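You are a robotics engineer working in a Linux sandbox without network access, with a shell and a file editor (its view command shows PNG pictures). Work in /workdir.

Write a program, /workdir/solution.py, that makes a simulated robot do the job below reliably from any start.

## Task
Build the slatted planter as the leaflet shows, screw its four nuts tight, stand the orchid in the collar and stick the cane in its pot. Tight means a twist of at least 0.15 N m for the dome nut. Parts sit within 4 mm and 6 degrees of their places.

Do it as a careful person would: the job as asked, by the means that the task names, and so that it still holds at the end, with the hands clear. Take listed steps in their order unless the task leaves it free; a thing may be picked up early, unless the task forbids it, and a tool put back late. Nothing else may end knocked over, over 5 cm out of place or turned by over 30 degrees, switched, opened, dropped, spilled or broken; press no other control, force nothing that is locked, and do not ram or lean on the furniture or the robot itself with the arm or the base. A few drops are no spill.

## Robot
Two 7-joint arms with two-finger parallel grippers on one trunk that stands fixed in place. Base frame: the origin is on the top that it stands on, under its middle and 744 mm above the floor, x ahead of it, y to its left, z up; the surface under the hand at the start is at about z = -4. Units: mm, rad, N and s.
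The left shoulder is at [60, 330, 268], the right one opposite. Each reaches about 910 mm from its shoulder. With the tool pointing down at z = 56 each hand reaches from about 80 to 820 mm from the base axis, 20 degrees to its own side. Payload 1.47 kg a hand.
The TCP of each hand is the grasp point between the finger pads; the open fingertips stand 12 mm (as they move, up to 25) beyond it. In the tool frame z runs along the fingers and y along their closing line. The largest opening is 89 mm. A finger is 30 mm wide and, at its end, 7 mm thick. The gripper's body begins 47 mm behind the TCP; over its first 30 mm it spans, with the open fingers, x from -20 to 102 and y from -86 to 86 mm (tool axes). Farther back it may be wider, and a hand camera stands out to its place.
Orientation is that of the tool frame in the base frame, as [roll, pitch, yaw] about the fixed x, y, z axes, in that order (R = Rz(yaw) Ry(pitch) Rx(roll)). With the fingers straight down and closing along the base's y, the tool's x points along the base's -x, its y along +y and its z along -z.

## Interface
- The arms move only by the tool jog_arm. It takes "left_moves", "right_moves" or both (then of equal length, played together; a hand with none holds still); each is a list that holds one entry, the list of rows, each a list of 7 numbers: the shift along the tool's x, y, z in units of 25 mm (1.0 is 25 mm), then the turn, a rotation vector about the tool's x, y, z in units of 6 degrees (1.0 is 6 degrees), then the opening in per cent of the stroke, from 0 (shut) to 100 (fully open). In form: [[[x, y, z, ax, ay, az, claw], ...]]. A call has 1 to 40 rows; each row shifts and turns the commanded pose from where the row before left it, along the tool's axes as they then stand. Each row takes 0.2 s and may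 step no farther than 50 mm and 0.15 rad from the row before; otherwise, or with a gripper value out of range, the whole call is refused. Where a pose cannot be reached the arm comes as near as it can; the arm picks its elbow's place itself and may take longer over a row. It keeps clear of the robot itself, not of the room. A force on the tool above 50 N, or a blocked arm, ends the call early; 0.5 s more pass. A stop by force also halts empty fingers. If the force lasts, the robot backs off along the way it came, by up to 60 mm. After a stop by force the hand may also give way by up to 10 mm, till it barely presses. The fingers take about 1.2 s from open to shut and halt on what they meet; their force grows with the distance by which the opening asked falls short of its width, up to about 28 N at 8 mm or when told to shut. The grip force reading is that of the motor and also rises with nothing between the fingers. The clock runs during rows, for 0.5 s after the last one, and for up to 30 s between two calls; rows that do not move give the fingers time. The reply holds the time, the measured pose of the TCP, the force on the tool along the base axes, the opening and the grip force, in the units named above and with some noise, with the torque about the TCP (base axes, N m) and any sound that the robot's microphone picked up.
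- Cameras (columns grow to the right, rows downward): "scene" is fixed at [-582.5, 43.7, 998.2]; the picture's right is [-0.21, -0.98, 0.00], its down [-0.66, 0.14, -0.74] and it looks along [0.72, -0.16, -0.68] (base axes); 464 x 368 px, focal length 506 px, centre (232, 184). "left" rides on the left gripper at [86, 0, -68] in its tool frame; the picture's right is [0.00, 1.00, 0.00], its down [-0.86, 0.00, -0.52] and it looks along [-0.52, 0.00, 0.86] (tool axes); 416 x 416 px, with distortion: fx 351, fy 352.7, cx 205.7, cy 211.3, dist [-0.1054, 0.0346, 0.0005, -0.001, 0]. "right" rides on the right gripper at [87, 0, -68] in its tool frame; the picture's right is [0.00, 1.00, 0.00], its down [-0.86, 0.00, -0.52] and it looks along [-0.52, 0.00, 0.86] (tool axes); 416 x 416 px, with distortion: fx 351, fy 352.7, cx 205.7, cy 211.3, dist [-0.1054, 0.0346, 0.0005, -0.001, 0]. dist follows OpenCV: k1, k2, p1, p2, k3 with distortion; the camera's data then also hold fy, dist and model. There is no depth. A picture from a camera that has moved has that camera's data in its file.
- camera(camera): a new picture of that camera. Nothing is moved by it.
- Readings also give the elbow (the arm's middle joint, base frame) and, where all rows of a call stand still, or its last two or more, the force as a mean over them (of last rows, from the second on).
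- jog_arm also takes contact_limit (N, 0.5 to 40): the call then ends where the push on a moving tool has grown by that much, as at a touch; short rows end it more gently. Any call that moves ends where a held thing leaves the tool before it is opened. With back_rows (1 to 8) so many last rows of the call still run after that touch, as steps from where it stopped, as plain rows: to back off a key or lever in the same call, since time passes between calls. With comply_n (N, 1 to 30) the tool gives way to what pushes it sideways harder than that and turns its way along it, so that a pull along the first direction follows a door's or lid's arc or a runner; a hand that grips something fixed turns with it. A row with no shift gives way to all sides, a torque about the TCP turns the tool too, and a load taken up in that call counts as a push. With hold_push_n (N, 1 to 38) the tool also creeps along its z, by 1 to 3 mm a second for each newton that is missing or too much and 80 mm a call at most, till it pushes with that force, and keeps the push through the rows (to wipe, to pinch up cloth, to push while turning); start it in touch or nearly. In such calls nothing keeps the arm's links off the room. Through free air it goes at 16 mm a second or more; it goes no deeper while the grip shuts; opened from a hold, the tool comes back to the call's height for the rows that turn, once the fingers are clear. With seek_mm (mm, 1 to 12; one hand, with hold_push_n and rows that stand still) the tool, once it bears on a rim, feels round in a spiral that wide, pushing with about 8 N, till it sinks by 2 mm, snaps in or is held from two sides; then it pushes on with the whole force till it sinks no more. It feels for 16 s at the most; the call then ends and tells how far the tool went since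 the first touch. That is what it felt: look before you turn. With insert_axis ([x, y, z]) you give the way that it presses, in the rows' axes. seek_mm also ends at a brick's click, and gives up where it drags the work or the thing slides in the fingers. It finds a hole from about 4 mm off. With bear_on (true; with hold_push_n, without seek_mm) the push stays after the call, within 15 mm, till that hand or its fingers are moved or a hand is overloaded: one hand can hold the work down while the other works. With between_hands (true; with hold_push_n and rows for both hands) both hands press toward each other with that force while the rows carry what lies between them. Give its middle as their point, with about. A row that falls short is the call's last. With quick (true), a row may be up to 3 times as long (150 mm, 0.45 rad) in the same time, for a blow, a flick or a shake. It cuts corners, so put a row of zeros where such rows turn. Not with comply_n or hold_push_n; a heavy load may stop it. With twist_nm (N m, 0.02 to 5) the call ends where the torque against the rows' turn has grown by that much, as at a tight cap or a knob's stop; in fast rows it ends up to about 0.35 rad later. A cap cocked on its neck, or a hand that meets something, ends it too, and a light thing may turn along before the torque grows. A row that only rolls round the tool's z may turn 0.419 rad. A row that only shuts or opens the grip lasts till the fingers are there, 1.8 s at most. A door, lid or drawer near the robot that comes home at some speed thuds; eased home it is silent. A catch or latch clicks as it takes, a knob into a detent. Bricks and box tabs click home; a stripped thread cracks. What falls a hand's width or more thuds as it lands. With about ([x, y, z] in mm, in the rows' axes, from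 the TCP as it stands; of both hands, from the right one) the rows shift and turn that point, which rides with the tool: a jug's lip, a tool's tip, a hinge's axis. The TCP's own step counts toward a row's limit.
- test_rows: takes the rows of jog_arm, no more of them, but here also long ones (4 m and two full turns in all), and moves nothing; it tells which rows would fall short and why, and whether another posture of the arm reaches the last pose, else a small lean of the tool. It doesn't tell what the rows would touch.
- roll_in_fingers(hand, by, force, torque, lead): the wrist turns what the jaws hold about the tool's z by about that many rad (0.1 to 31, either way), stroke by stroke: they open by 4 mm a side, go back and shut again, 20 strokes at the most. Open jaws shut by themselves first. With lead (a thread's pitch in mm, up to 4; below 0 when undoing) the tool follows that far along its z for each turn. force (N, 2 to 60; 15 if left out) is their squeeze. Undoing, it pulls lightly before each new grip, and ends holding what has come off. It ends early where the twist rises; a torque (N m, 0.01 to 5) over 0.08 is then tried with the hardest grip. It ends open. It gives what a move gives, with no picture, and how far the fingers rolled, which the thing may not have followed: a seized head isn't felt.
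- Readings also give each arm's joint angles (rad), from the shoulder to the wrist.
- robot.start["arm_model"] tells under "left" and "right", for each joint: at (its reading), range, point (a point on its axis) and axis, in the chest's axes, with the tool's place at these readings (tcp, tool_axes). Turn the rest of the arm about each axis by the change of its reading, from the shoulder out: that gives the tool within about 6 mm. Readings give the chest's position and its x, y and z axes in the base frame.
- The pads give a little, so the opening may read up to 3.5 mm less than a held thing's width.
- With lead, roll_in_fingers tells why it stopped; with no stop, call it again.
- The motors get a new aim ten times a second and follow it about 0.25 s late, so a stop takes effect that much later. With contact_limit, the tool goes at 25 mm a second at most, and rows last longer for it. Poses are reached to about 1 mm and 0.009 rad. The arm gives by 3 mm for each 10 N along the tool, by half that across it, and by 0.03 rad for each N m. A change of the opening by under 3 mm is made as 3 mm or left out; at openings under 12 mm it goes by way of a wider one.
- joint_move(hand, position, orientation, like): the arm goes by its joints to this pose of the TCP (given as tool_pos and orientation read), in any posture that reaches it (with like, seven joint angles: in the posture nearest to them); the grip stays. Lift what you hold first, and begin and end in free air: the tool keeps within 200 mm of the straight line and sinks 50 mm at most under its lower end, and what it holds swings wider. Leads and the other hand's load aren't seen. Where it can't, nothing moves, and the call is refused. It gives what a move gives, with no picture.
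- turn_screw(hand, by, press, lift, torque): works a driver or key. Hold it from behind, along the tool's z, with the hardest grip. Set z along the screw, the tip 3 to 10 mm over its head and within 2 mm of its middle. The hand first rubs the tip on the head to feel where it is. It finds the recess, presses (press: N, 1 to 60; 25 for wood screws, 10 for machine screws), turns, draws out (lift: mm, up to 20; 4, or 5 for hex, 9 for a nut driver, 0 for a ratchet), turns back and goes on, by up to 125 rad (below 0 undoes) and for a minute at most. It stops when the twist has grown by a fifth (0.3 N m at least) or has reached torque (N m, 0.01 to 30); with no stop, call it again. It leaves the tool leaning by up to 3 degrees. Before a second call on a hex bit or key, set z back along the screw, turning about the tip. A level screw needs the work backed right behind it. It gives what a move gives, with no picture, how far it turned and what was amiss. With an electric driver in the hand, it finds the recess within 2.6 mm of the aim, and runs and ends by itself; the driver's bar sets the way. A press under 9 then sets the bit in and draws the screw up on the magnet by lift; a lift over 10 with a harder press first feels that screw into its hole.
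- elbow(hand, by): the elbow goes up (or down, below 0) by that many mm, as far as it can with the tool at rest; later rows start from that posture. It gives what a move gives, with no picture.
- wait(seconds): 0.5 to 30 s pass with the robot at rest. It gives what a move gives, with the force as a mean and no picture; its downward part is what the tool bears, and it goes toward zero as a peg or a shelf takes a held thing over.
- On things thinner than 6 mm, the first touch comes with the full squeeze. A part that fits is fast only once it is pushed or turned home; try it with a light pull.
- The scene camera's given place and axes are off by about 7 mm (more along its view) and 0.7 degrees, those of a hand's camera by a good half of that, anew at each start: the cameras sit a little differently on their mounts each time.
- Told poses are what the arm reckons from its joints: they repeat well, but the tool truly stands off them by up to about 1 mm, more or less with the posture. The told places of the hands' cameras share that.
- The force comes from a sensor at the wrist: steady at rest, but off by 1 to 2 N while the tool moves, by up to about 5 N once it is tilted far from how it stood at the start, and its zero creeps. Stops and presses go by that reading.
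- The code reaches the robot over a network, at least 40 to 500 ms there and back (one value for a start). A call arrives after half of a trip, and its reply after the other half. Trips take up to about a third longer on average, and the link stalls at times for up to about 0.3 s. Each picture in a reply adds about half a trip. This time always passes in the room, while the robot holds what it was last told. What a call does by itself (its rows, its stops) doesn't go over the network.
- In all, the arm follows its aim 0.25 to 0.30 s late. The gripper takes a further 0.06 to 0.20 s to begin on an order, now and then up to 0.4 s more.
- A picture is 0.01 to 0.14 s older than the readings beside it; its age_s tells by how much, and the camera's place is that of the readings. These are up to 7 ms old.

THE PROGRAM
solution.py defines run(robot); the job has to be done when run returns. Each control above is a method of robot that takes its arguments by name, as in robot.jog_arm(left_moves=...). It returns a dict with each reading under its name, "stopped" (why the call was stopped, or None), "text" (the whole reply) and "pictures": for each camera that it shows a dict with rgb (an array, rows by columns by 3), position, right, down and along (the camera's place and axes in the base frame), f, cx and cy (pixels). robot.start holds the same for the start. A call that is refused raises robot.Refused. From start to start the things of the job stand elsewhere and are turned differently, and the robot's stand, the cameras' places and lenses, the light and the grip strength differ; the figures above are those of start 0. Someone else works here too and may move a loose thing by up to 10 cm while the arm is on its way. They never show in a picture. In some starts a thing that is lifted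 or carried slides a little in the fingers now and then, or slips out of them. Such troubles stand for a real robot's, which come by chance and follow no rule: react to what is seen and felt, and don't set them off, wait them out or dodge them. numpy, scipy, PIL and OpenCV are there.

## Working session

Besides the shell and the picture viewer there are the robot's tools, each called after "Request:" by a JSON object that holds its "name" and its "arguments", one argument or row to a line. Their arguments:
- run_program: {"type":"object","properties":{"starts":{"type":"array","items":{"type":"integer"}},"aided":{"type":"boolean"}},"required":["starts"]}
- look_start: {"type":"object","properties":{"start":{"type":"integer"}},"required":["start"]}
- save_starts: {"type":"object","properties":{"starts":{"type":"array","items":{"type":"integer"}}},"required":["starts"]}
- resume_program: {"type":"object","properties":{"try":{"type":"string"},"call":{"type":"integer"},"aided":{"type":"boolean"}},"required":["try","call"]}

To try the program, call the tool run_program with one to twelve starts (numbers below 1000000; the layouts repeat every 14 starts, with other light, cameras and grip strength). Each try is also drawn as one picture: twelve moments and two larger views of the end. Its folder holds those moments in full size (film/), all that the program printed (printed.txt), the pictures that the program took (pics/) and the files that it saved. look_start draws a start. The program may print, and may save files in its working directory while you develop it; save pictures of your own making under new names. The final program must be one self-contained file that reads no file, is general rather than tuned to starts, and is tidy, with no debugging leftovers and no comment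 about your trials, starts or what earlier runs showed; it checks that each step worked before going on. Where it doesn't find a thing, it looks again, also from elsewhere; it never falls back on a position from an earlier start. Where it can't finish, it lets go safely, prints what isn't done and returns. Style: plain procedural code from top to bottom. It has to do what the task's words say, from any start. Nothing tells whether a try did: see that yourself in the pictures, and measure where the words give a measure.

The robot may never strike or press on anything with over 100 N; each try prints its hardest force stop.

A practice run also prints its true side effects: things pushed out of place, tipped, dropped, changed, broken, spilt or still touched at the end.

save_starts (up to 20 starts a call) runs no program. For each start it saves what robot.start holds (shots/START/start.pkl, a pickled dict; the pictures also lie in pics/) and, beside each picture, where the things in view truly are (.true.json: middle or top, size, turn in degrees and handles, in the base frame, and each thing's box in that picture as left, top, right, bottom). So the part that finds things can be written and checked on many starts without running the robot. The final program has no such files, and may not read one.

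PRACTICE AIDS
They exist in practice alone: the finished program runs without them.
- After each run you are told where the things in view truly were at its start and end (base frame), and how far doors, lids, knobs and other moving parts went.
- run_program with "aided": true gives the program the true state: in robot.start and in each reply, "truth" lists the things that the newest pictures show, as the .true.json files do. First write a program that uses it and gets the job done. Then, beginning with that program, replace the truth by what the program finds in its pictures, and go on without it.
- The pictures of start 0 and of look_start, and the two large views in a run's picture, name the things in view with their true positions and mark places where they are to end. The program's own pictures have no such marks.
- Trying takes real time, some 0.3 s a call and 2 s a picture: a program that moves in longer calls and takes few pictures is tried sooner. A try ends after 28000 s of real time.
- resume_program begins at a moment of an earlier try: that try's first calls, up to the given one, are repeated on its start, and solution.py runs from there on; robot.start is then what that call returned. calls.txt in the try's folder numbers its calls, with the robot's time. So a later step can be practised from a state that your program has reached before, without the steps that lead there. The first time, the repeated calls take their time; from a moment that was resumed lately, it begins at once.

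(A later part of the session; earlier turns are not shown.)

```bash
cd /workdir && cat src/p2*.py src/p3*.py
```

```text
# ---------------------------------------------------------------- pictures

def make_view(picture, hand, mount, robot_balls):
    """A picture prepared for measuring. The mount corrects the told place of the camera."""
    smooth = cv2.GaussianBlur(picture["rgb"].astype(np.float32), (0, 0), 0.7) + 4
    red, green, blue = np.moveaxis(np.log(smooth), -1, 0)
    r, g, b = np.moveaxis(smooth, -1, 0) / np.sqrt(4 * cv2.GaussianBlur(smooth.mean(2), (0, 0), 12))
    axes = Rotation.from_matrix(np.column_stack([picture["right"], picture["down"], picture["along"]]))
    view = SimpleNamespace(hand=hand, lens=picture, mount=mount, told=make_pose(picture["position"], axes.as_matrix()),
                           colour=np.dstack([green, red - green, green - blue]),
                           contrast=np.dstack([(r + g + b) / 3, 2 * (r - g), g - b]),
                           free=np.ones(green.shape, np.uint8))
    balls = moved(inv(camera_pose(view)), robot_balls)
    balls = balls[(balls[:, Z] > balls[:, 3] + 5) & (norm(balls[:, :2], axis=1) < balls[:, Z] + balls[:, 3])]
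    angles = np.arange(0, 2 * np.pi, 0.5)
    circle = np.column_stack([np.cos(angles), np.sin(angles), 0 * angles])
    for ball in balls:
        blank(view.free, to_pixels(view, ball[:3] + circle * (1.15 * ball[3] + 1.5)))
    return view


def camera_pose(view):
    return view.told @ step_pose(view.mount)


def to_pixels(view, points):
    """Where points, given in the camera's frame, show in the picture."""
    lens = view.lens
    k1, k2, p1, p2, _ = lens["dist"]
    depth = np.maximum(points[..., Z], 1)
    x, y = points[..., X] / depth, points[..., Y] / depth
    r2 = np.minimum(x * x + y * y, 2)
    gain = 1 + k1 * r2 + k2 * r2 * r2
    u = x * gain + 2 * p1 * x * y * (r2 < 2) + p2 * (r2 + 2 * x * x) * (r2 < 2)
    v = y * gain + 2 * p2 * x * y * (r2 < 2) + p1 * (r2 + 2 * y * y) * (r2 < 2)
    return np.stack([u * lens["f"] + lens["cx"], v * lens["fy"] + lens["cy"]], -1)


def project(view, points):
    return to_pixels(view, apply(inv(camera_pose(view)), points))


def sample(image, pixels, how=cv2.INTER_LINEAR):
    """The image's values at a two-dimensional array of pixels; zero outside the image."""
    return cv2.remap(image, np.clip(pixels, -9, 9999).astype(np.float32), None, how)


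def blank(mask, pixels):
    cv2.fillConvexPoly(mask, cv2.convexHull(np.round(np.clip(pixels, -1e4, 1e4)).astype(np.int32)), 0)


def unhidden(view, things):
    """The mask of the pixels that show neither the robot nor one of these things."""
    mask = view.free.copy()
    for thing in members(things):
        for points in apply(inv(camera_pose(view)) @ thing["pose"], corners(SOLIDS[thing["kind"]])):
            if points[:, Z].min() > 10:
                blank(mask, to_pixels(view, points))
    return mask


# ---------------------------------------------------------------- finding things by colour and shape

def likeness(stuff, colour):
    """How much an image looks like a stuff, from 0 to 1. Its colours are differences from the table's."""
    light, red, yellow = np.moveaxis(colour, -1, 0)
    table = ramp(abs(red), 0.1, 0.05) * ramp(abs(yellow), 0.18, 0.11) * ramp(light, -1.1, -0.8)
    wood = ramp(red + 0.4 * yellow, 0.12, 0.24)
    pale = wood * ramp(light - red, -0.85, -0.55)
    if stuff == "print":
        return ramp(cv2.blur(abs(light - cv2.blur(light, (7, 7))), (21, 21)), 0.012, 0.035) * (1 - table)
    if stuff == "edge":
        blurred = cv2.GaussianBlur(colour * np.float32((0.5, 1, 1)), (0, 0), 1.5)
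        return ramp(norm(cv2.morphologyEx(blurred, cv2.MORPH_GRADIENT, np.ones((5, 5))), axis=2), 0.03, 0.15)
    return {"table": table, "wood": wood, "pale": pale, "dark": wood - pale,
            "paper": (1 - table) * (1 - wood) * ramp(light, -0.9, -0.4),
            "brass": ramp(yellow + 0.3 * red, 0.12, 0.26) * ramp(yellow - 0.6 * red, -0.05, 0.05) * ramp(red, 0, 0.08),
            "leaf": ramp(red + 0.2 * light, -0.04, -0.16)}[stuff]


def tint(job, view):
    """A view's colours as differences from the table's, whatever the exposure."""
    colour = view.colour - job.table_colour[view.hand]
    table = (likeness("table", colour) > 0.5) & (view.free > 0)
    return colour - np.float32((np.median(colour[table, 0]) if table.mean() > 0.05 else 0, 0, 0))


def level_map(job, views, masks, stuff, grid, height):
    """How well a stuff at this height over a grid of table points would agree with the views."""
    points = np.dstack([grid, np.broadcast_to(job.table + height, grid.shape[:2])])
    total, weights = np.full(grid.shape[:2], 0.003), np.full(grid.shape[:2], 0.01)
    for view, mask in zip(views, masks):
        local = apply(inv(camera_pose(view)), points).astype(np.float32)
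        layers = np.dstack([likeness(stuff, tint(job, view)) * mask, mask])
        seen = sample(layers.astype(np.float32), to_pixels(view, local))
        weight = 500**2 / (local**2).sum(-1)
        total += weight * seen[..., 0]
        weights += weight * seen[..., 1]
    return (total / weights).astype(np.float32)


def make_grid(centre, reach, cell):
    steps = np.arange(-int(reach / cell), int(reach / cell) + 1) * cell
    return np.dstack(np.meshgrid(centre[X] + steps, centre[Y] + steps, indexing="ij"))


def cue(stuff, weight, height, half_x, half_y, corner=0, middles=((0, 0),), border=None):
    """A stuff that should show in level patches of a thing, or in a border at some distance around them."""
    patch = np.array([block(*middle, -999, 999, half_x, half_y, corner) for middle in middles], float)
    return SimpleNamespace(stuff=stuff, weight=weight, height=height, patch=patch, border=border or (-999, 0))


# For each kind: the headings to try, in degrees, and the cues.
LOOKS = {
    "leaflet": (range(0, 360, 3), [
        cue("table", 0.6, 0, 10, 210, middles=[(-14, 0)]), cue("paper", 0.6, 8, 8, 210, middles=[(10, 0)]),
        cue("table", 0.4, 0, 20, 10, middles=[(10, -224), (10, 224)]),
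        *(cue("print", 0.25, z, 6, 190, middles=[(z / 2, 0)]) for z in (45, 115, 185))]),
    "frame": (range(0, 180, 3), [
        cue("wood", 0.3, 7, 9, 74, middles=[(-56, 0), (56, 0)]), cue("table", 0.6, 15, 74, 70, border=(9, 20)),
        cue("pale", 0.9, DECK_TOP, 74, 9, middles=[(0, y) for y in range(-56, 57, 28)])]),
    "holder": (range(0, 90, 6), [
        cue("wood", 0.5, 2, 30, 30), cue("pale", 0.5, 33, 22, 22), cue("table", 0.7, 0, 30, 30, border=(5, 13))]),
    "orchid": ([0], [
        cue("dark", 0.3, 5, 22, 22, 22), cue("dark", 0.3, 50, 24, 24, 24), cue("dark", 0.3, 92, 27, 27, 27),
        cue("table", 0.4, 0, 27, 27, 27, border=(20, 60))]),
    "slat": (range(0, 180, 3), [
        cue("wood", 0.5, 2, 74, 9), cue("wood", 0.5, 13, 74, 9), cue("table", 0.8, 0, 74, 9, border=(6, 13))]),
    "nut": ([0], [
        cue("brass", 0.5, 3, 11, 11, 11), cue("brass", 0.5, 10, 11, 11, 11),
        cue("table", 0.8, 0, 11, 11, 11, border=(6, 13))]),
}


def sightings(job, views, kind, centre, reach, cell, known):
    """Places around a centre where the views show an upright thing of a kind, the likeliest first."""
    headings, cues = LOOKS[kind]
    extent = max(norm(corners(c.patch)[..., :2], axis=-1).max() + c.border[1] for c in cues) + cell
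    grid, kernel = make_grid(centre, reach + extent, cell), make_grid((0, 0), extent, cell)
    masks = [unhidden(view, known) for view in views]
    maps = [level_map(job, views, masks, c.stuff, grid, c.height) for c in cues]
    best, turned = np.zeros((2,) + grid.shape[:2])
    for degrees in headings:
        score = 1.0
        for c, agreement in zip(cues, maps):
            distance = distance_to(c.patch, kernel @ spin(Z, degrees)[:2, :3])
            share = ramp(np.minimum(distance - c.border[0], c.border[1] - distance), -cell / 2, cell / 2)
            score -= c.weight * (1 - cv2.filter2D(agreement, -1, share / share.sum()))
        turned[score > best] = degrees
        best = np.maximum(best, score)
    peaks = (best > 0.35) & (best >= cv2.dilate(best, np.ones((5, 5)))) & (norm(grid - centre[:2], axis=2) < reach)
    found = []
    for i, j in sorted(np.argwhere(peaks), key=lambda peak: -best[tuple(peak)]):
        pose = shift(*grid[i, j], job.table) @ spin(Z, turned[i, j])
        if gap(moved(pose, np.array([[0, 0, 12, 6.0]])), found + known) > 0:
            found.append({"kind": kind, "pose": pose, "score": best[i, j]})
    return found


def find_wall(job, views, leaflet):
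    """The wall rises from the strongest straight edge behind the leaflet."""
    grid = make_grid((0, 0), 900, 4)
    places = apply(leaflet["pose"], np.dstack([grid, 0 * grid[..., 0]]))[..., :2]
    edges = level_map(job, views, [unhidden(view, [leaflet]) for view in views], "edge", places, 0)
    line = np.linspace((0, -750, 0), (0, 750, 0), 300)[None]
    lines = [spin(Z, degrees) @ shift(depth) for degrees in np.arange(-25, 25.1, 0.5) for depth in range(170, 420, 4)]
    foot = max(lines, key=lambda pose: sample(edges, (apply(pose, line)[..., 1::-1] + 900) / 4).mean())
    return {"kind": "wall", "pose": leaflet["pose"] @ foot}


def turn_orchid(job, views, orchid, known):
    """Sets the orchid's heading to the one at which its flowers and leaves agree best with the views."""
    masks = [unhidden(view, known) for view in views]
    poses = [orchid["pose"] @ spin(Z, degrees) for degrees in range(0, 360, 2)]
    flowers = [(x + dx, y, z + dz) for x, y, z in FLOWERS for dx in (-7, 0, 7) for dz in (-7, 0, 7)]
    leaves = [(x, y * half, z) for x, z, half in np.vstack(LEAVES) if half > 5 for y in (-0.8, 0, 0.8)]
    score = 0
    for stuff, points in (("paper", flowers), ("leaf", leaves)):
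        points = np.array([apply(pose, points) for pose in poses])
        score += level_map(job, views, masks, stuff, points[..., :2], points[..., Z] - job.table).mean(1)
    orchid["pose"] = poses[np.argmax(sum(np.roll(score, step) for step in (-1, 0, 1)))]


# ---------------------------------------------------------------- measuring things by their edges

# Round parts (x, y, lower z and radius, upper z and radius) and the rims of holes (x, y, z, radius).
DRUMS = {
    "frame": [(x, y, DECK_TOP, 2.8, ROD_TIP, 2.8) for x, y in RODS] + [(0, 0, DECK_TOP, 27.5, COLLAR_TOP, 27.5)],
    "nut": [(0, 0, 0, 11.2, 10, 11.2)],
    "orchid": [(0, 0, 0, 22, 78, 25), (0, 0, 82, 27.5, 98, 27.5)],
    "cane": [(0, 0, 0, 3.1, 115, 3.1), (0, 0, 116, 6.8, 130, 6.8)],
}
DOME_MIDDLE, DOME_RADII = np.array([0, 0, 10.0]), np.array([10.5, 10.5, 8.0])
RIMS = {
    "slat": [(x, 0, SLAT_HEIGHT, 3.75) for x in (-ROD_OFFSET, ROD_OFFSET)],
    "orchid": [(0, 0, 98, 24.2)],
}


def outline(kind, eye):
    """Short pieces (start, end) of the edges that a thing shows to an eye, in the thing's frame."""
    def pieces(points):
        return np.stack([points[:-1], points[1:]], 1)

    def line(start, end):
        return pieces(np.linspace(start, end, int(norm(end - start) / 6) + 3))

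    def circle(x, y, z, radius, angles):
        return (x, y, z) + radius * np.column_stack([np.cos(angles), np.sin(angles), 0 * angles])

    edges = [pieces(circle(*rim, np.linspace(0, 2 * np.pi, 25))) for rim in RIMS.get(kind, [])]
    for solid, k in product(SOLIDS[kind] if kind != "orchid" else [], (X, Y, Z)):
        middle, half = solid[:3], solid[3:6]
        for signs in product((-1, 1), repeat=2):
            side = np.insert(signs, k, 0)
            if not solid[6] and np.sum(side * (eye - middle) > half) == 1:
                along = np.eye(3)[k] * (half - 1)
                edges.append(line(middle + side * half - along, middle + side * half + along))
    for x, y, low, low_radius, high, high_radius in DRUMS.get(kind, []):
        radius_at_eye = low_radius + (high_radius - low_radius) * (eye[Z] - low) / (high - low)
        facing = np.arctan2(eye[Y] - y, eye[X] - x)
        seen = np.arccos(min(1, radius_at_eye / np.hypot(eye[X] - x, eye[Y] - y)))
        for z, radius, end_seen in ((low, low_radius, eye[Z] < low), (high, high_radius, eye[Z] > high)):
            angles = np.linspace(seen, 2 * np.pi * end_seen - seen, int(5 * np.sqrt(radius)))
            edges += [pieces(circle(x, y, z, radius, facing + angles))] if end_seen or seen > 0.3 else []
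        sides = facing + np.array([-seen, seen] if seen > 0.3 else [])
        edges += map(line, circle(x, y, low, low_radius, sides), circle(x, y, high, high_radius, sides))
    if kind == "nut":
        toward = (eye - DOME_MIDDLE) / DOME_RADII
        axes = spin(Z, heading(toward))[:3, :3] @ turn(Y, np.arccos(toward[Z] / norm(toward)))
        rim = circle(0, 0, 1 / norm(toward), 1, np.linspace(0, 2 * np.pi, 60)) @ axes.T
        edges.append(pieces(DOME_MIDDLE + DOME_RADII * rim[rim[:, Z] > 0.1]))
    return np.vstack([np.empty((0, 2, 3)), *edges])


def visible_outline(view, thing, others):
    """The pieces of the outline of a thing and its parts that neither these nor the other things hide."""
    eye = camera_pose(view)[:3, 3]
    edges = np.vstack([apply(part["pose"], outline(part["kind"], apply(inv(part["pose"]), eye)))
                       for part in members([thing])])
    points = edges.mean(1)[:, None]
    rays = points + (eye - points) / norm(eye - points, axis=2, keepdims=True) * np.arange(1, 12, 0.3)[:, None] ** 2
    balls = np.dstack([rays, 0 * rays[..., 0]])
    return apply(inv(thing["pose"]), edges[(gap(balls, [thing], 0.0) > -0.4) & (gap(balls, others, 1.1) > 1)])


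def edge_pixels(view, local_edges):
    """Middles and normals in the picture of edge pieces that are given in the camera's frame."""
    ends = to_pixels(view, local_edges)
    along = ends[..., 1, :] - ends[..., 0, :]
    return ends.mean(-2), along[..., ::-1] * (1, -1) / (norm(along, axis=-1, keepdims=True) + 1e-9)


def match_edges(view, thing, others, span):
    """For each piece of a thing's outline, the strongest edge in the picture within some pixels of it."""
    edges = visible_outline(view, thing, others)
    pixels, normals = edge_pixels(view, apply(inv(camera_pose(view)) @ thing["pose"], edges))
    offsets = np.arange(-span - 1, span + 1.01, 0.25)
    across = pixels[:, None] + offsets[:, None] * normals[:, None]
    profile = sum(sample(view.contrast, across + aside * normals[:, None, ::-1] * (1, -1), cv2.INTER_CUBIC)
                  for aside in (-1.2, 0, 1.2)) / 3
    slope = norm(profile[:, 4:] - profile[:, :-4], axis=2)
    before, here, after, offsets = slope[:, :-2], slope[:, 1:-1], slope[:, 2:], offsets[3:-3]
    strength = here * (here >= np.maximum(before, after)) * np.exp(-((offsets / span) ** 2))
    exact = offsets + np.clip((before - after) / (before - 2 * here + after - 1e-9), -1, 1) / 8
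    offset = np.take_along_axis(exact, strength.argmax(1)[:, None], 1)
    keep = sample(view.free, across, cv2.INTER_NEAREST).all(1)
    return SimpleNamespace(view=view, points=edges.mean(1)[keep], pixels=(pixels + offset * normals)[keep],
                           normals=normals[keep], weights=ramp(strength.max(1), 0.05, 0.4)[keep])


def misfit(match, pose, mount_step=np.zeros(6)):
    camera = match.view.told @ step_pose(match.view.mount + mount_step)
    return ((to_pixels(match.view, apply(inv(camera) @ pose, match.points)) - match.pixels) * match.normals).sum(1)


def adjust(matches, pose, spread, tolerance, step=np.zeros(12)):
    """The steps of a thing's pose and of the camera's mount, twelve numbers, that best explain matched edges."""
    def errors(trial):
        return np.concatenate([m.weights * misfit(m, pose @ step_pose(trial[:6]), trial[6:]) for m in matches])

    for _ in range(4):
        error = errors(step)
        slopes = np.column_stack([(errors(step + nudge * 1e-3) - error) * 1e3 for nudge in np.diag(spread)])
        weighted = slopes.T / (1 + (error / tolerance) ** 2)
        step = step - spread * np.linalg.solve(weighted @ slopes + np.eye(12), weighted @ error + step / spread)
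    return step


def fit(view, thing, spread, others=()):
    """The pose at which a thing's outline lies on the picture's edges, and the share of it that then does.

    The spread tells how far the thing may be from its pose: along its axes in mm and about them in degrees.
    """
    spread = np.r_[spread[:3], np.radians(spread[3:]), np.zeros(6)] + 1e-6
    edges = visible_outline(view, thing, others)
    if len(edges) < 12:
        return thing["pose"], 0.0
    steps = np.random.default_rng(0).normal(size=(3000, 12)) * spread * np.linspace(0, 1.4, 3000)[:, None] ** 0.5
    axes = Rotation.from_rotvec(steps[:, 3:6]).as_matrix()
    trials = np.einsum("nij,ekj->neki", axes, edges[::len(edges) // 150 + 1]) + steps[:, None, None, :3]
    pixels, normals = edge_pixels(view, apply(inv(camera_pose(view)) @ thing["pose"], trials))
    down, right = np.gradient(cv2.GaussianBlur(view.contrast, (0, 0), 2), axis=(0, 1))
    slope = norm(sample(right, pixels) * normals[..., :1] + sample(down, pixels) * normals[..., 1:], axis=2)
    step = steps[np.argmax((sample(view.free, pixels) * slope / (slope + 0.25)).sum(1))]
    for span in (6, 4, 2.5, 2):
        match = match_edges(view, dict(thing, pose=thing["pose"] @ step_pose(step[:6])), others, span)
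        step = adjust([match], thing["pose"], spread, span / 4, step)
    pose = thing["pose"] @ step_pose(step[:6])
    return pose, np.sum(match.weights * (abs(misfit(match, pose)) < 1.2)) / max(len(match.weights), len(edges) / 3)
```

```bash
cd /workdir && cat src/p4*.py src/p5*.py
```

```text
# ---------------------------------------------------------------- moving

def tool_pose(job, hand):
    axes = Rotation.from_euler("xyz", job.reading[hand + "_orientation"]).as_matrix()
    return make_pose(job.reading[hand + "_tool_pos"], axes)


def joints(job, hand):
    return np.array(job.reading[hand + "_joint angles"])


def opening(job, hand):
    return job.reading[hand + "_width"]


def look(job, hand):
    picture = job.robot.camera(camera=hand)["pictures"][hand]
    balls = np.vstack([arm_balls(each, joints(job, each), hand_balls(opening(job, each))) for each in HANDS])
    return make_view(picture, hand, job.mount[hand], balls)


def jog(job, hand, step, count, **options):
    """Shifts and turns the tool by a step, in so many rows. Returns why it stopped short, if it did."""
    goal = job.aim[hand] @ step_pose(step)
    rows = [[*step[:3] / count / 25 @ step_pose(step * row / count)[:3, :3], *np.degrees(step[3:]) / count / 6,
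             job.claw[hand]] for row in range(count)]
    for first in range(0, count, 40):
        job.reading = job.robot.jog_arm(**{hand + "_moves": [np.array(rows[first:first + 40]).tolist()]}, **options)
        if job.reading["stopped"]:
            break
    arrived = not job.reading["stopped"] and norm(step_between(tool_pose(job, hand), goal)[:3]) < 5
    job.aim[hand] = goal if arrived else tool_pose(job, hand)
    return None if arrived else job.reading["stopped"] or "the arm fell short"


def glide(job, hand, goal, pace=25.0, **options):
    """Moves the tool straight to a pose, by so many mm a row. Returns why it stopped short, if it did."""
    step = step_between(job.aim[hand], goal)
    return jog(job, hand, step, int(max(norm(step[:3]) / pace, norm(step[3:]) / 0.1)) + 1, **options)


def must_glide(job, hand, goal, pace=25.0, **options):
    stopped = glide(job, hand, goal, pace, **options)
    if stopped:
        raise RuntimeError(stopped)


def set_fingers(job, hand, width):
    """Drives the fingers toward an opening and returns the one that they come to."""
    claw = 100 * min(width / STROKE, 1)
    if claw != job.claw[hand]:
        job.claw[hand] = claw
        job.reading = job.robot.jog_arm(**{hand + "_moves": [[[0, 0, 0, 0, 0, 0, claw]] * 2]})
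    return opening(job, hand)


def obstacles(job, without=None):
    fixed = [{"kind": "table", "pose": shift(z=job.table)}, {"kind": "trunk", "pose": shift()}]
    return [thing for thing in fixed + job.things if thing is not without]


def arm_thing(hand, posture, tool_balls):
    return {"kind": "arm", "balls": arm_balls(hand, posture, tool_balls)}


def other_arm(job, hand):
    return arm_thing(OTHER[hand], joints(job, OTHER[hand]), carried_balls(job, OTHER[hand]))


def arm_gap(hand, many_joints, tool_balls, things):
    """For each posture, the least room between the arm and the things or its own shoulder."""
    balls = arm_balls(hand, many_joints, tool_balls)
    foot, shoulder, _, forearm = np.cumsum([len(link) for link in LINK_BALLS[:4]])
    own = [gap(arm[forearm:], [{"kind": "arm", "balls": arm[:shoulder]}]) for arm in balls]
    return np.minimum(gap(balls[:, foot:], things), own)


def best_posture(hand, pose, things, near=None):
    """The cost and the joint angles of the easiest posture for a pose that leaves the arm's links room."""
    options = postures(hand, pose)
    if near is not None:
        options = options[abs(options - near).max(1) < 0.9]
    cramped = ramp(np.minimum(options - JOINT_LOW, JOINT_HIGH - options), 0.35, 0.0)
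    cost = options**2 @ (0.03, 0, 0.4, 0, 0.15, 0, 0.02) + 2 * (cramped**2).sum(1)
    if near is not None:
        cost += ((options - near) ** 2).sum(1)
    easiest = np.argsort(cost)[:40]
    if not len(easiest):
        return np.inf, None
    room = arm_gap(hand, options[easiest], np.empty((0, 4)), things)
    cost = np.where(room > 8, cost[easiest] + 3 * ramp(room, 50, 0) ** 2, np.inf)
    return cost.min(), options[easiest[cost.argmin()]]


def carried_balls(job, hand):
    balls = hand_balls(opening(job, hand))
    if job.hold and job.hold.hand == hand:
        balls = np.vstack([balls, moved(inv(job.hold.grasp), LOAD_BALLS[job.hold.thing["kind"]])])
    return balls


def posture_pose(hand, posture):
    return make_pose(*link_frames(hand, posture)[-1])


def waypoints(hand, pose, like):
    """Postures like a given one, with the tool backed off from a pose, raised, drawn into easy reach or swung aside."""
    outward = pose[:2, 3] - SHOULDER[hand][:2]
    poses = [pose @ shift(z=-back) for back in (50, 110, 180)]
    poses += [shift(*share * outward * (430 / norm(outward) - 1), height - pose[Z, 3]) @ pose
              for height in (200, 280, 360, 440) for share in (0, 0.5, 1) if height > min(pose[Z, 3], 400)]
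    for options in filter(len, (postures(hand, each) for each in poses)):
        nearest = options[norm(options - like, axis=1).argmin()]
        yield from (nearest + swing * np.eye(7)[0] for swing in (0, -0.6, 0.6) if abs(nearest[0] + swing) < 3)


def plan_route(hand, start, goal, balls, things, margin, upward=None):
    """Postures that lead an arm to a goal posture with a margin round all things, if any do.

    A direction of the tool may have to stay upward.
    """
    ends = np.array([start, goal])
    room_at_ends = np.minimum(arm_gap(hand, ends, balls, things) - 2, margin)

    def clear(first, second):
        path = np.linspace(first, second, int(abs(second - first) @ LEVERS / min(20, 2 * margin)) + 2)
        if upward is not None and (link_frames(hand, path)[-1][1] @ upward)[:, Z].min() < 0.9:
            return False
        needed = np.minimum(max(margin, 12), (room_at_ends + abs(path[:, None] - ends) @ LEVERS / 25).min(1))
        return all(np.all(arm_gap(hand, path[::skip], balls, things) > needed[::skip]) for skip in (6, 1))

    if clear(start, goal):
        return [goal]
    first, middle, last = (posture_pose(hand, posture) for posture in (start, ends.mean(0), goal))
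    halfway = make_pose(middle[:3, 3], (first @ step_pose(step_between(first, last) / 2))[:3, :3])
    about_turn = make_pose(middle[:3, 3], (spin(Z, 180) @ halfway)[:3, :3])
    seeds = [(first, start), (last, goal), (halfway, ends.mean(0)), (about_turn, ends.mean(0))]
    stops = np.vstack([ends, *(stop for pose, like in seeds for stop in waypoints(hand, pose, like))])
    if margin < 20:
        scattered = ends[:, None] + np.random.default_rng(0).normal(size=(2, 60, 7)) * 60 / LEVERS
        stops = np.vstack([stops, *np.clip(scattered, JOINT_LOW + 0.1, JOINT_HIGH - 0.1)])
    lengths = norm((stops[:, None] - stops) * LEVERS, axis=2) + 80
    cramped = 2 + np.flatnonzero(arm_gap(hand, stops, balls, things)[2:] < max(room_at_ends.min(), 10))
    lengths[cramped], passable = np.inf, set()
    for _ in range(400):
        distances, before = dijkstra(lengths, indices=0, return_predecessors=True)
        if distances[1] == np.inf:
            break
        route = [1]
        while route[0]:
            route.insert(0, before[route[0]])
        for leg in zip(route, route[1:]):
            if leg not in passable and not clear(*stops[list(leg)]):
                lengths[leg] = np.inf
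                break
            passable.add(leg)
        else:
            return list(stops[route[1:]])
    return []


def legs(hand, start, goal):
    """Splits a move of the joints till the tool keeps near a straight line in each piece."""
    places = link_frames(hand, np.linspace(start, goal, 9))[-1][0]
    bulge = norm(places - np.linspace(places[0], places[-1], 9), axis=1).max()
    if bulge < 150 and places[:, Z].min() > places[[0, -1], Z].min() - 35:
        return [goal]
    return legs(hand, start, (start + goal) / 2) + legs(hand, (start + goal) / 2, goal)


def travel(job, hand, goal):
    """Takes the arm to a posture. A carried plant stays upright."""
    with_plant = job.hold and job.hold.hand == hand and job.hold.thing["kind"] == "orchid"
    upward, around = job.hold.grasp[Z, :3] if with_plant else None, [*obstacles(job), other_arm(job, hand)]
    for margin in (30, 12, 4):
        route = plan_route(hand, joints(job, hand), goal, carried_balls(job, hand), around, margin, upward)
        if route:
            break
    else:
        raise RuntimeError(f"the {hand} arm has no clear way")
    for stop in route:
        for posture in legs(hand, joints(job, hand), stop):
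            pose = posture_pose(hand, posture)
            angles = Rotation.from_matrix(pose[:3, :3]).as_euler("xyz")
            job.reading = job.robot.joint_move(hand=hand, position=pose[:3, 3].tolist(), orientation=angles.tolist(),
                                               like=posture.tolist())
            job.aim[hand] = tool_pose(job, hand) if job.reading["stopped"] else pose
            job.parked.discard(hand)
            if job.reading["stopped"]:
                raise RuntimeError(job.reading["stopped"])


def free_posture(job, hand, pose):
    """The cost and the joint angles of a posture in free air."""
    things = [*obstacles(job), other_arm(job, hand)]
    cost, posture = best_posture(hand, pose, things)
    clear = cost < np.inf and arm_gap(hand, posture[None], carried_balls(job, hand), things)[0] > 15
    return (cost, posture) if clear else (np.inf, None)


def park(job, hand):
    """Swings an arm up and as far out of the other's way as the room lets it."""
    if hand not in job.parked:
        options = []
        for outward, reach in product(range(-15, 76, 15), (330, 420)):
            pose = shift(*SHOULDER[hand][:2], 430) @ spin(Z, -MIRROR[hand] * outward) @ shift(reach) @ spin(X, 180)
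            cost, posture = free_posture(job, hand, pose)
            options.append((cost - outward / 100, posture))
        cost, posture = min(options, key=lambda option: option[0])
        if cost < np.inf:
            travel(job, hand, posture)
        job.parked.add(hand)


# ---------------------------------------------------------------- looking round

# For each kind: how many there are, the cell size of the maps in which they are sought, and the score of a sure sighting.
STOCK = {"leaflet": (1, 8, 0.4), "frame": (1, 4, 0.42), "holder": (1, 4, 0.53), "orchid": (1, 4, 0.55),
         "slat": (10, 3, 0.5), "nut": (4, 3, 0.46)}
STATIONS = [(350, 0), (350, -450), (350, 450), (700, -250), (700, 250), (50, -650), (50, 650), (550, -750), (550, 750),
          (900, 0), (100, 0), (200, -900), (200, 900)]
ON_TABLE = (2, 2, 1, 0.1, 0.1, 2)


def of_kind(job, kind):
    return [thing for thing in job.things if thing["kind"] == kind]


def missing(job, kind):
    return STOCK[kind][0] - len(of_kind(job, kind)) - sum(built == kind for built, _ in job.built)


def screens(job, without=None):
    """The things that may hide others."""
    return [thing for thing in obstacles(job, without) if thing["kind"] != "table"]


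def views_from(job, hand, poses):
    """Takes a picture from each of these tool poses that the arm can get to."""
    for pose in poses:
        cost, posture = free_posture(job, hand, pose)
        if cost < np.inf:
            try:
                travel(job, hand, posture)
            except (RuntimeError, job.robot.Refused):
                continue
            yield look(job, hand)


def sweep(job, hand, place):
    """Views all round a place, taken by turning the wrist above it."""
    outward = heading(place[:2] - SHOULDER[hand][:2])
    way = MIRROR[hand] * np.copysign(1, joints(job, hand)[6])
    return list(views_from(job, hand, [shift(*place[:2], 430) @ spin(Z, outward + way * degrees) @ DOWN
                                       for degrees in range(30, 360, 60)]))


def viewpoints(job, hand, point, distance, count, leans=(-12, 12, 36, 60, 75)):
    """Easy tool poses from which the camera faces a point, each as unlike the ones before as can be."""
    stand_off = shift(0.517 * distance - 86, 0, 68 - 0.856 * distance)
    poses = [shift(*point) @ spin(Z, degrees) @ spin(Y, lean) @ DOWN @ stand_off
             for degrees in range(0, 360, 30) for lean in leans]
    costs = np.array([free_posture(job, hand, pose)[0] + tilt(pose @ DOWN) / 60 for pose in poses])
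    novelty = np.full(len(poses), 2.0)
    for _ in range(min(count, np.sum(costs < np.inf))):
        best = np.argmax(novelty - 0.5 * costs)
        costs[best] = np.inf
        novelty = np.minimum(novelty, [norm(step_between(pose, poses[best])[3:]) for pose in poses])
        yield poses[best]


def is_pale(job, views, slat):
    top = apply(slat["pose"], np.linspace((-45, 0, 0), (45, 0, 0), 19)[None])[..., :2]
    masks = [view.free for view in views]
    pale, dark = (level_map(job, views, masks, stuff, top, SLAT_HEIGHT).mean() for stuff in ("pale", "dark"))
    return bool(pale > dark)


def sharpen(views, thing, spread):
    """Corrects a thing's pose by its edges in all views that show it well."""
    fits = [fit(view, thing, spread) for view in views]
    steps = [step_between(thing["pose"], pose) for pose, share in fits if share > 0.7]
    if steps:
        thing["pose"] = thing["pose"] @ step_pose(np.median(steps, 0) * (1, 1, 0, 0, 0, 1))


def adopt(job, views, thing):
    """Adds a sighted thing to the known ones, with what belongs to it."""
    if thing["kind"] == "leaflet":
        thing["parts"] = [("sheet", spin(Y, 30))]
        sharpen(views, thing, (6, 10, 2, 0.1, 0.1, 1.5))
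        job.things.append(find_wall(job, views, thing))
    elif thing["kind"] == "frame":
        job.frame, thing["parts"] = thing, job.built
    elif thing["kind"] == "holder" and not of_kind(job, "cane"):
        job.things.append({"kind": "cane", "pose": shift(*apply(thing["pose"], (0, 0, 3)))})
    elif thing["kind"] == "orchid":
        turn_orchid(job, views, thing, screens(job))
    elif thing["kind"] == "slat":
        thing["pale"] = is_pale(job, views, thing)
    job.things.append(thing)


def add_sighted(job, views, kinds):
    """Adopts the missing things of these kinds that the views surely show. Returns the places of doubtful ones."""
    doubtful = []
    for kind in kinds:
        _, cell, sure = STOCK[kind]
        wanted = missing(job, kind)
        if wanted > 0 and views:
            for thing in sightings(job, views, kind, np.array([250, 0]), 950, cell, screens(job))[:wanted]:
                if thing["score"] > sure:
                    adopt(job, views, thing)
                else:
                    doubtful.append(thing["pose"][:2, 3])
    return doubtful


def views_of(job, place):
    """Two views of a place on the table, from high enough to clear whatever may stand there."""
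    for hand in sorted(HANDS, key=lambda each: abs(norm(place - SHOULDER[each][:2]) - 500)):
        park(job, OTHER[hand])
        set_fingers(job, hand, STROKE)
        views = list(views_from(job, hand, viewpoints(job, hand, (*place, job.table), 480, 2, (-12, 12))))
        if views:
            return views
    return []


def search(job, kinds, views):
    """Looks at doubtful sightings, and at one station after another, till nothing of these kinds is missing."""
    visited = []
    while True:
        places = [place for place in [*add_sighted(job, views, kinds), *np.array(STATIONS)]
                  if all(norm(place - other) > 120 for other in visited)]
        if not places or not any(missing(job, kind) > 0 for kind in kinds):
            return
        visited.append(places[0])
        views += views_of(job, places[0])


def take_stock(job, first):
    """Finds all loose parts anew, beginning at a place."""
    views, places = [], [first, *(thing["pose"][:2, 3] for thing in job.things if thing["kind"] in LOAD_BALLS)]
    while places:
        views += views_of(job, places[0])
        places = [place for place in places if norm(place - places[0]) > 180]
    if not any(locate(job, view, job.frame) for view in views):
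        any(locate(job, view, job.frame) for view in views_of(job, job.frame["pose"][:2, 3]))
    job.things = [thing for thing in job.things if thing["kind"] in ("wall", "leaflet", "frame")]
    search(job, STOCK, views)


def calibrate(job, hand):
    """Finds how the camera truly sits on a hand, and the table's height, from unlike views of the frame."""
    park(job, OTHER[hand])
    frame, matches = job.frame, []
    others = screens(job, frame)
    for view in views_from(job, hand, list(viewpoints(job, hand, apply(frame["pose"], (0, 0, 40)), 300, 7))):
        for seen in sightings(job, [view], "frame", frame["pose"][:2, 3], 130, 3, [])[:1]:
            for spread in ((3, 3, 5, 0.5, 0.5, 1.5), (1, 1, 2, 0.5, 0.5, 0.5)):
                seen["pose"], share = fit(view, seen, spread, others)
            if seen["pose"][:3, X] @ frame["pose"][:3, X] < 0:
                seen["pose"] = seen["pose"] @ spin(Z, 180)
            if share > 0.6:
                matches.append(match_edges(view, seen, others, 2))
                frame["pose"] = seen["pose"]
    if len(matches) < 3:
        raise RuntimeError(f"the {hand} camera did not see the frame well")
    step = np.zeros(12)
    for tolerance in (20, 2, 0.5):
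        step = adjust(matches, frame["pose"], np.repeat((10, 0.02, 5, 0.01), 3), tolerance, step)
    pose = frame["pose"] @ step_pose(step[:6])
    if max(np.median(abs(misfit(match, pose, step[6:]))) for match in matches) > 1:
        raise RuntimeError("the views of the frame do not agree")
    job.mount[hand] += step[6:]
    job.table = pose[Z, 3]
    frame["pose"] = shift(*pose[:3, 3]) @ spin(Z, heading(pose[:3, X]))


def survey(job):
    """Finds the room and the parts, and calibrates both hands' cameras."""
    job.things, views = [], []
    for hand in HANDS:
        set_fingers(job, hand, STROKE)
        glide(job, hand, shift(z=430 - job.aim[hand][Z, 3]) @ job.aim[hand])
    for hand in sorted(HANDS, key=lambda each: abs(job.aim[each][Y, 3])):
        own = sweep(job, hand, np.minimum(job.aim[hand][:2, 3], (470 if views else 400, np.inf)))
        patch = np.dstack([make_grid((300, 0), 150, 6) * (1, 2.2), np.zeros((51, 51))])
        colours = [sample(view.colour, project(view, patch))[sample(view.free, project(view, patch)) > 0] for view in own]
        if not sum(map(len, colours)):
            park(job, hand)
            raise RuntimeError(f"the {hand} camera did not see the table")
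        job.table_colour[hand] = np.median(np.vstack(colours), 0)
        views += own
        job.things = []
        add_sighted(job, views, ["leaflet"])
    add_sighted(job, views, ["frame", "holder", "orchid"])
    search(job, ["frame"], views)
    if missing(job, "frame"):
        raise RuntimeError("the frame was not found")
    for hand in sorted(HANDS, key=lambda each: -norm(job.frame["pose"][:3, 3] - SHOULDER[each])):
        calibrate(job, hand)
    job.things = [job.frame]
    search(job, STOCK, views)


def locate(job, view, thing):
    """Measures a thing on the table anew, also if it has been moved. Tells whether the view shows it."""
    if thing["kind"] == "cane":
        return any(locate_cane(job, view, thing, holder) for holder in of_kind(job, "holder"))
    others = [other for other in screens(job, thing) if other["kind"] != "cane"]
    for reach in (0, 25, 130):
        seen = sightings(job, [view], thing["kind"], thing["pose"][:2, 3], reach, 2.5, others) if reach else [thing]
        for guess in (dict(thing, pose=each["pose"]) for each in seen[:3]):
            if thing["kind"] in ("nut", "orchid"):
                guess["pose"][:3, :3] = thing["pose"][:3, :3]
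            elif guess["pose"][:3, X] @ thing["pose"][:3, X] < 0:
                guess["pose"] = guess["pose"] @ spin(Z, 180)
            pose, share = fit(view, guess, ON_TABLE, others)
            if share > 0.62:
                round_one = thing["kind"] in ("nut", "orchid")
                thing["pose"] = shift(*pose[:3, 3]) @ spin(Z, heading((guess["pose"] if round_one else pose)[:3, X]))
                if thing["kind"] == "orchid":
                    turn_orchid(job, [view], thing, others)
                return True
    return False


def locate_cane(job, view, cane, holder):
    """Measures the holder, and then how the cane leans in it."""
    if not locate(job, view, holder):
        return False
    upright = {"kind": "cane", "pose": shift(*apply(holder["pose"], (0, 0, 3)))}
    cane["pose"], share = fit(view, upright, (0.7, 0.7, 0.5, 2.5, 2.5, 0), screens(job, cane))
    return share > 0.55


def views_round(job, hand, thing):
    """Views of a thing: from where the hand is, and then, as long as more are wanted, from other sides."""
    yield look(job, hand)
    yield from views_from(job, hand, viewpoints(job, hand, apply(thing["pose"], BOUNDS[thing["kind"]][0]), 380, 3))


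def relocate(job, hand, thing):
    return any(locate(job, view, thing) for view in views_round(job, hand, thing))
```

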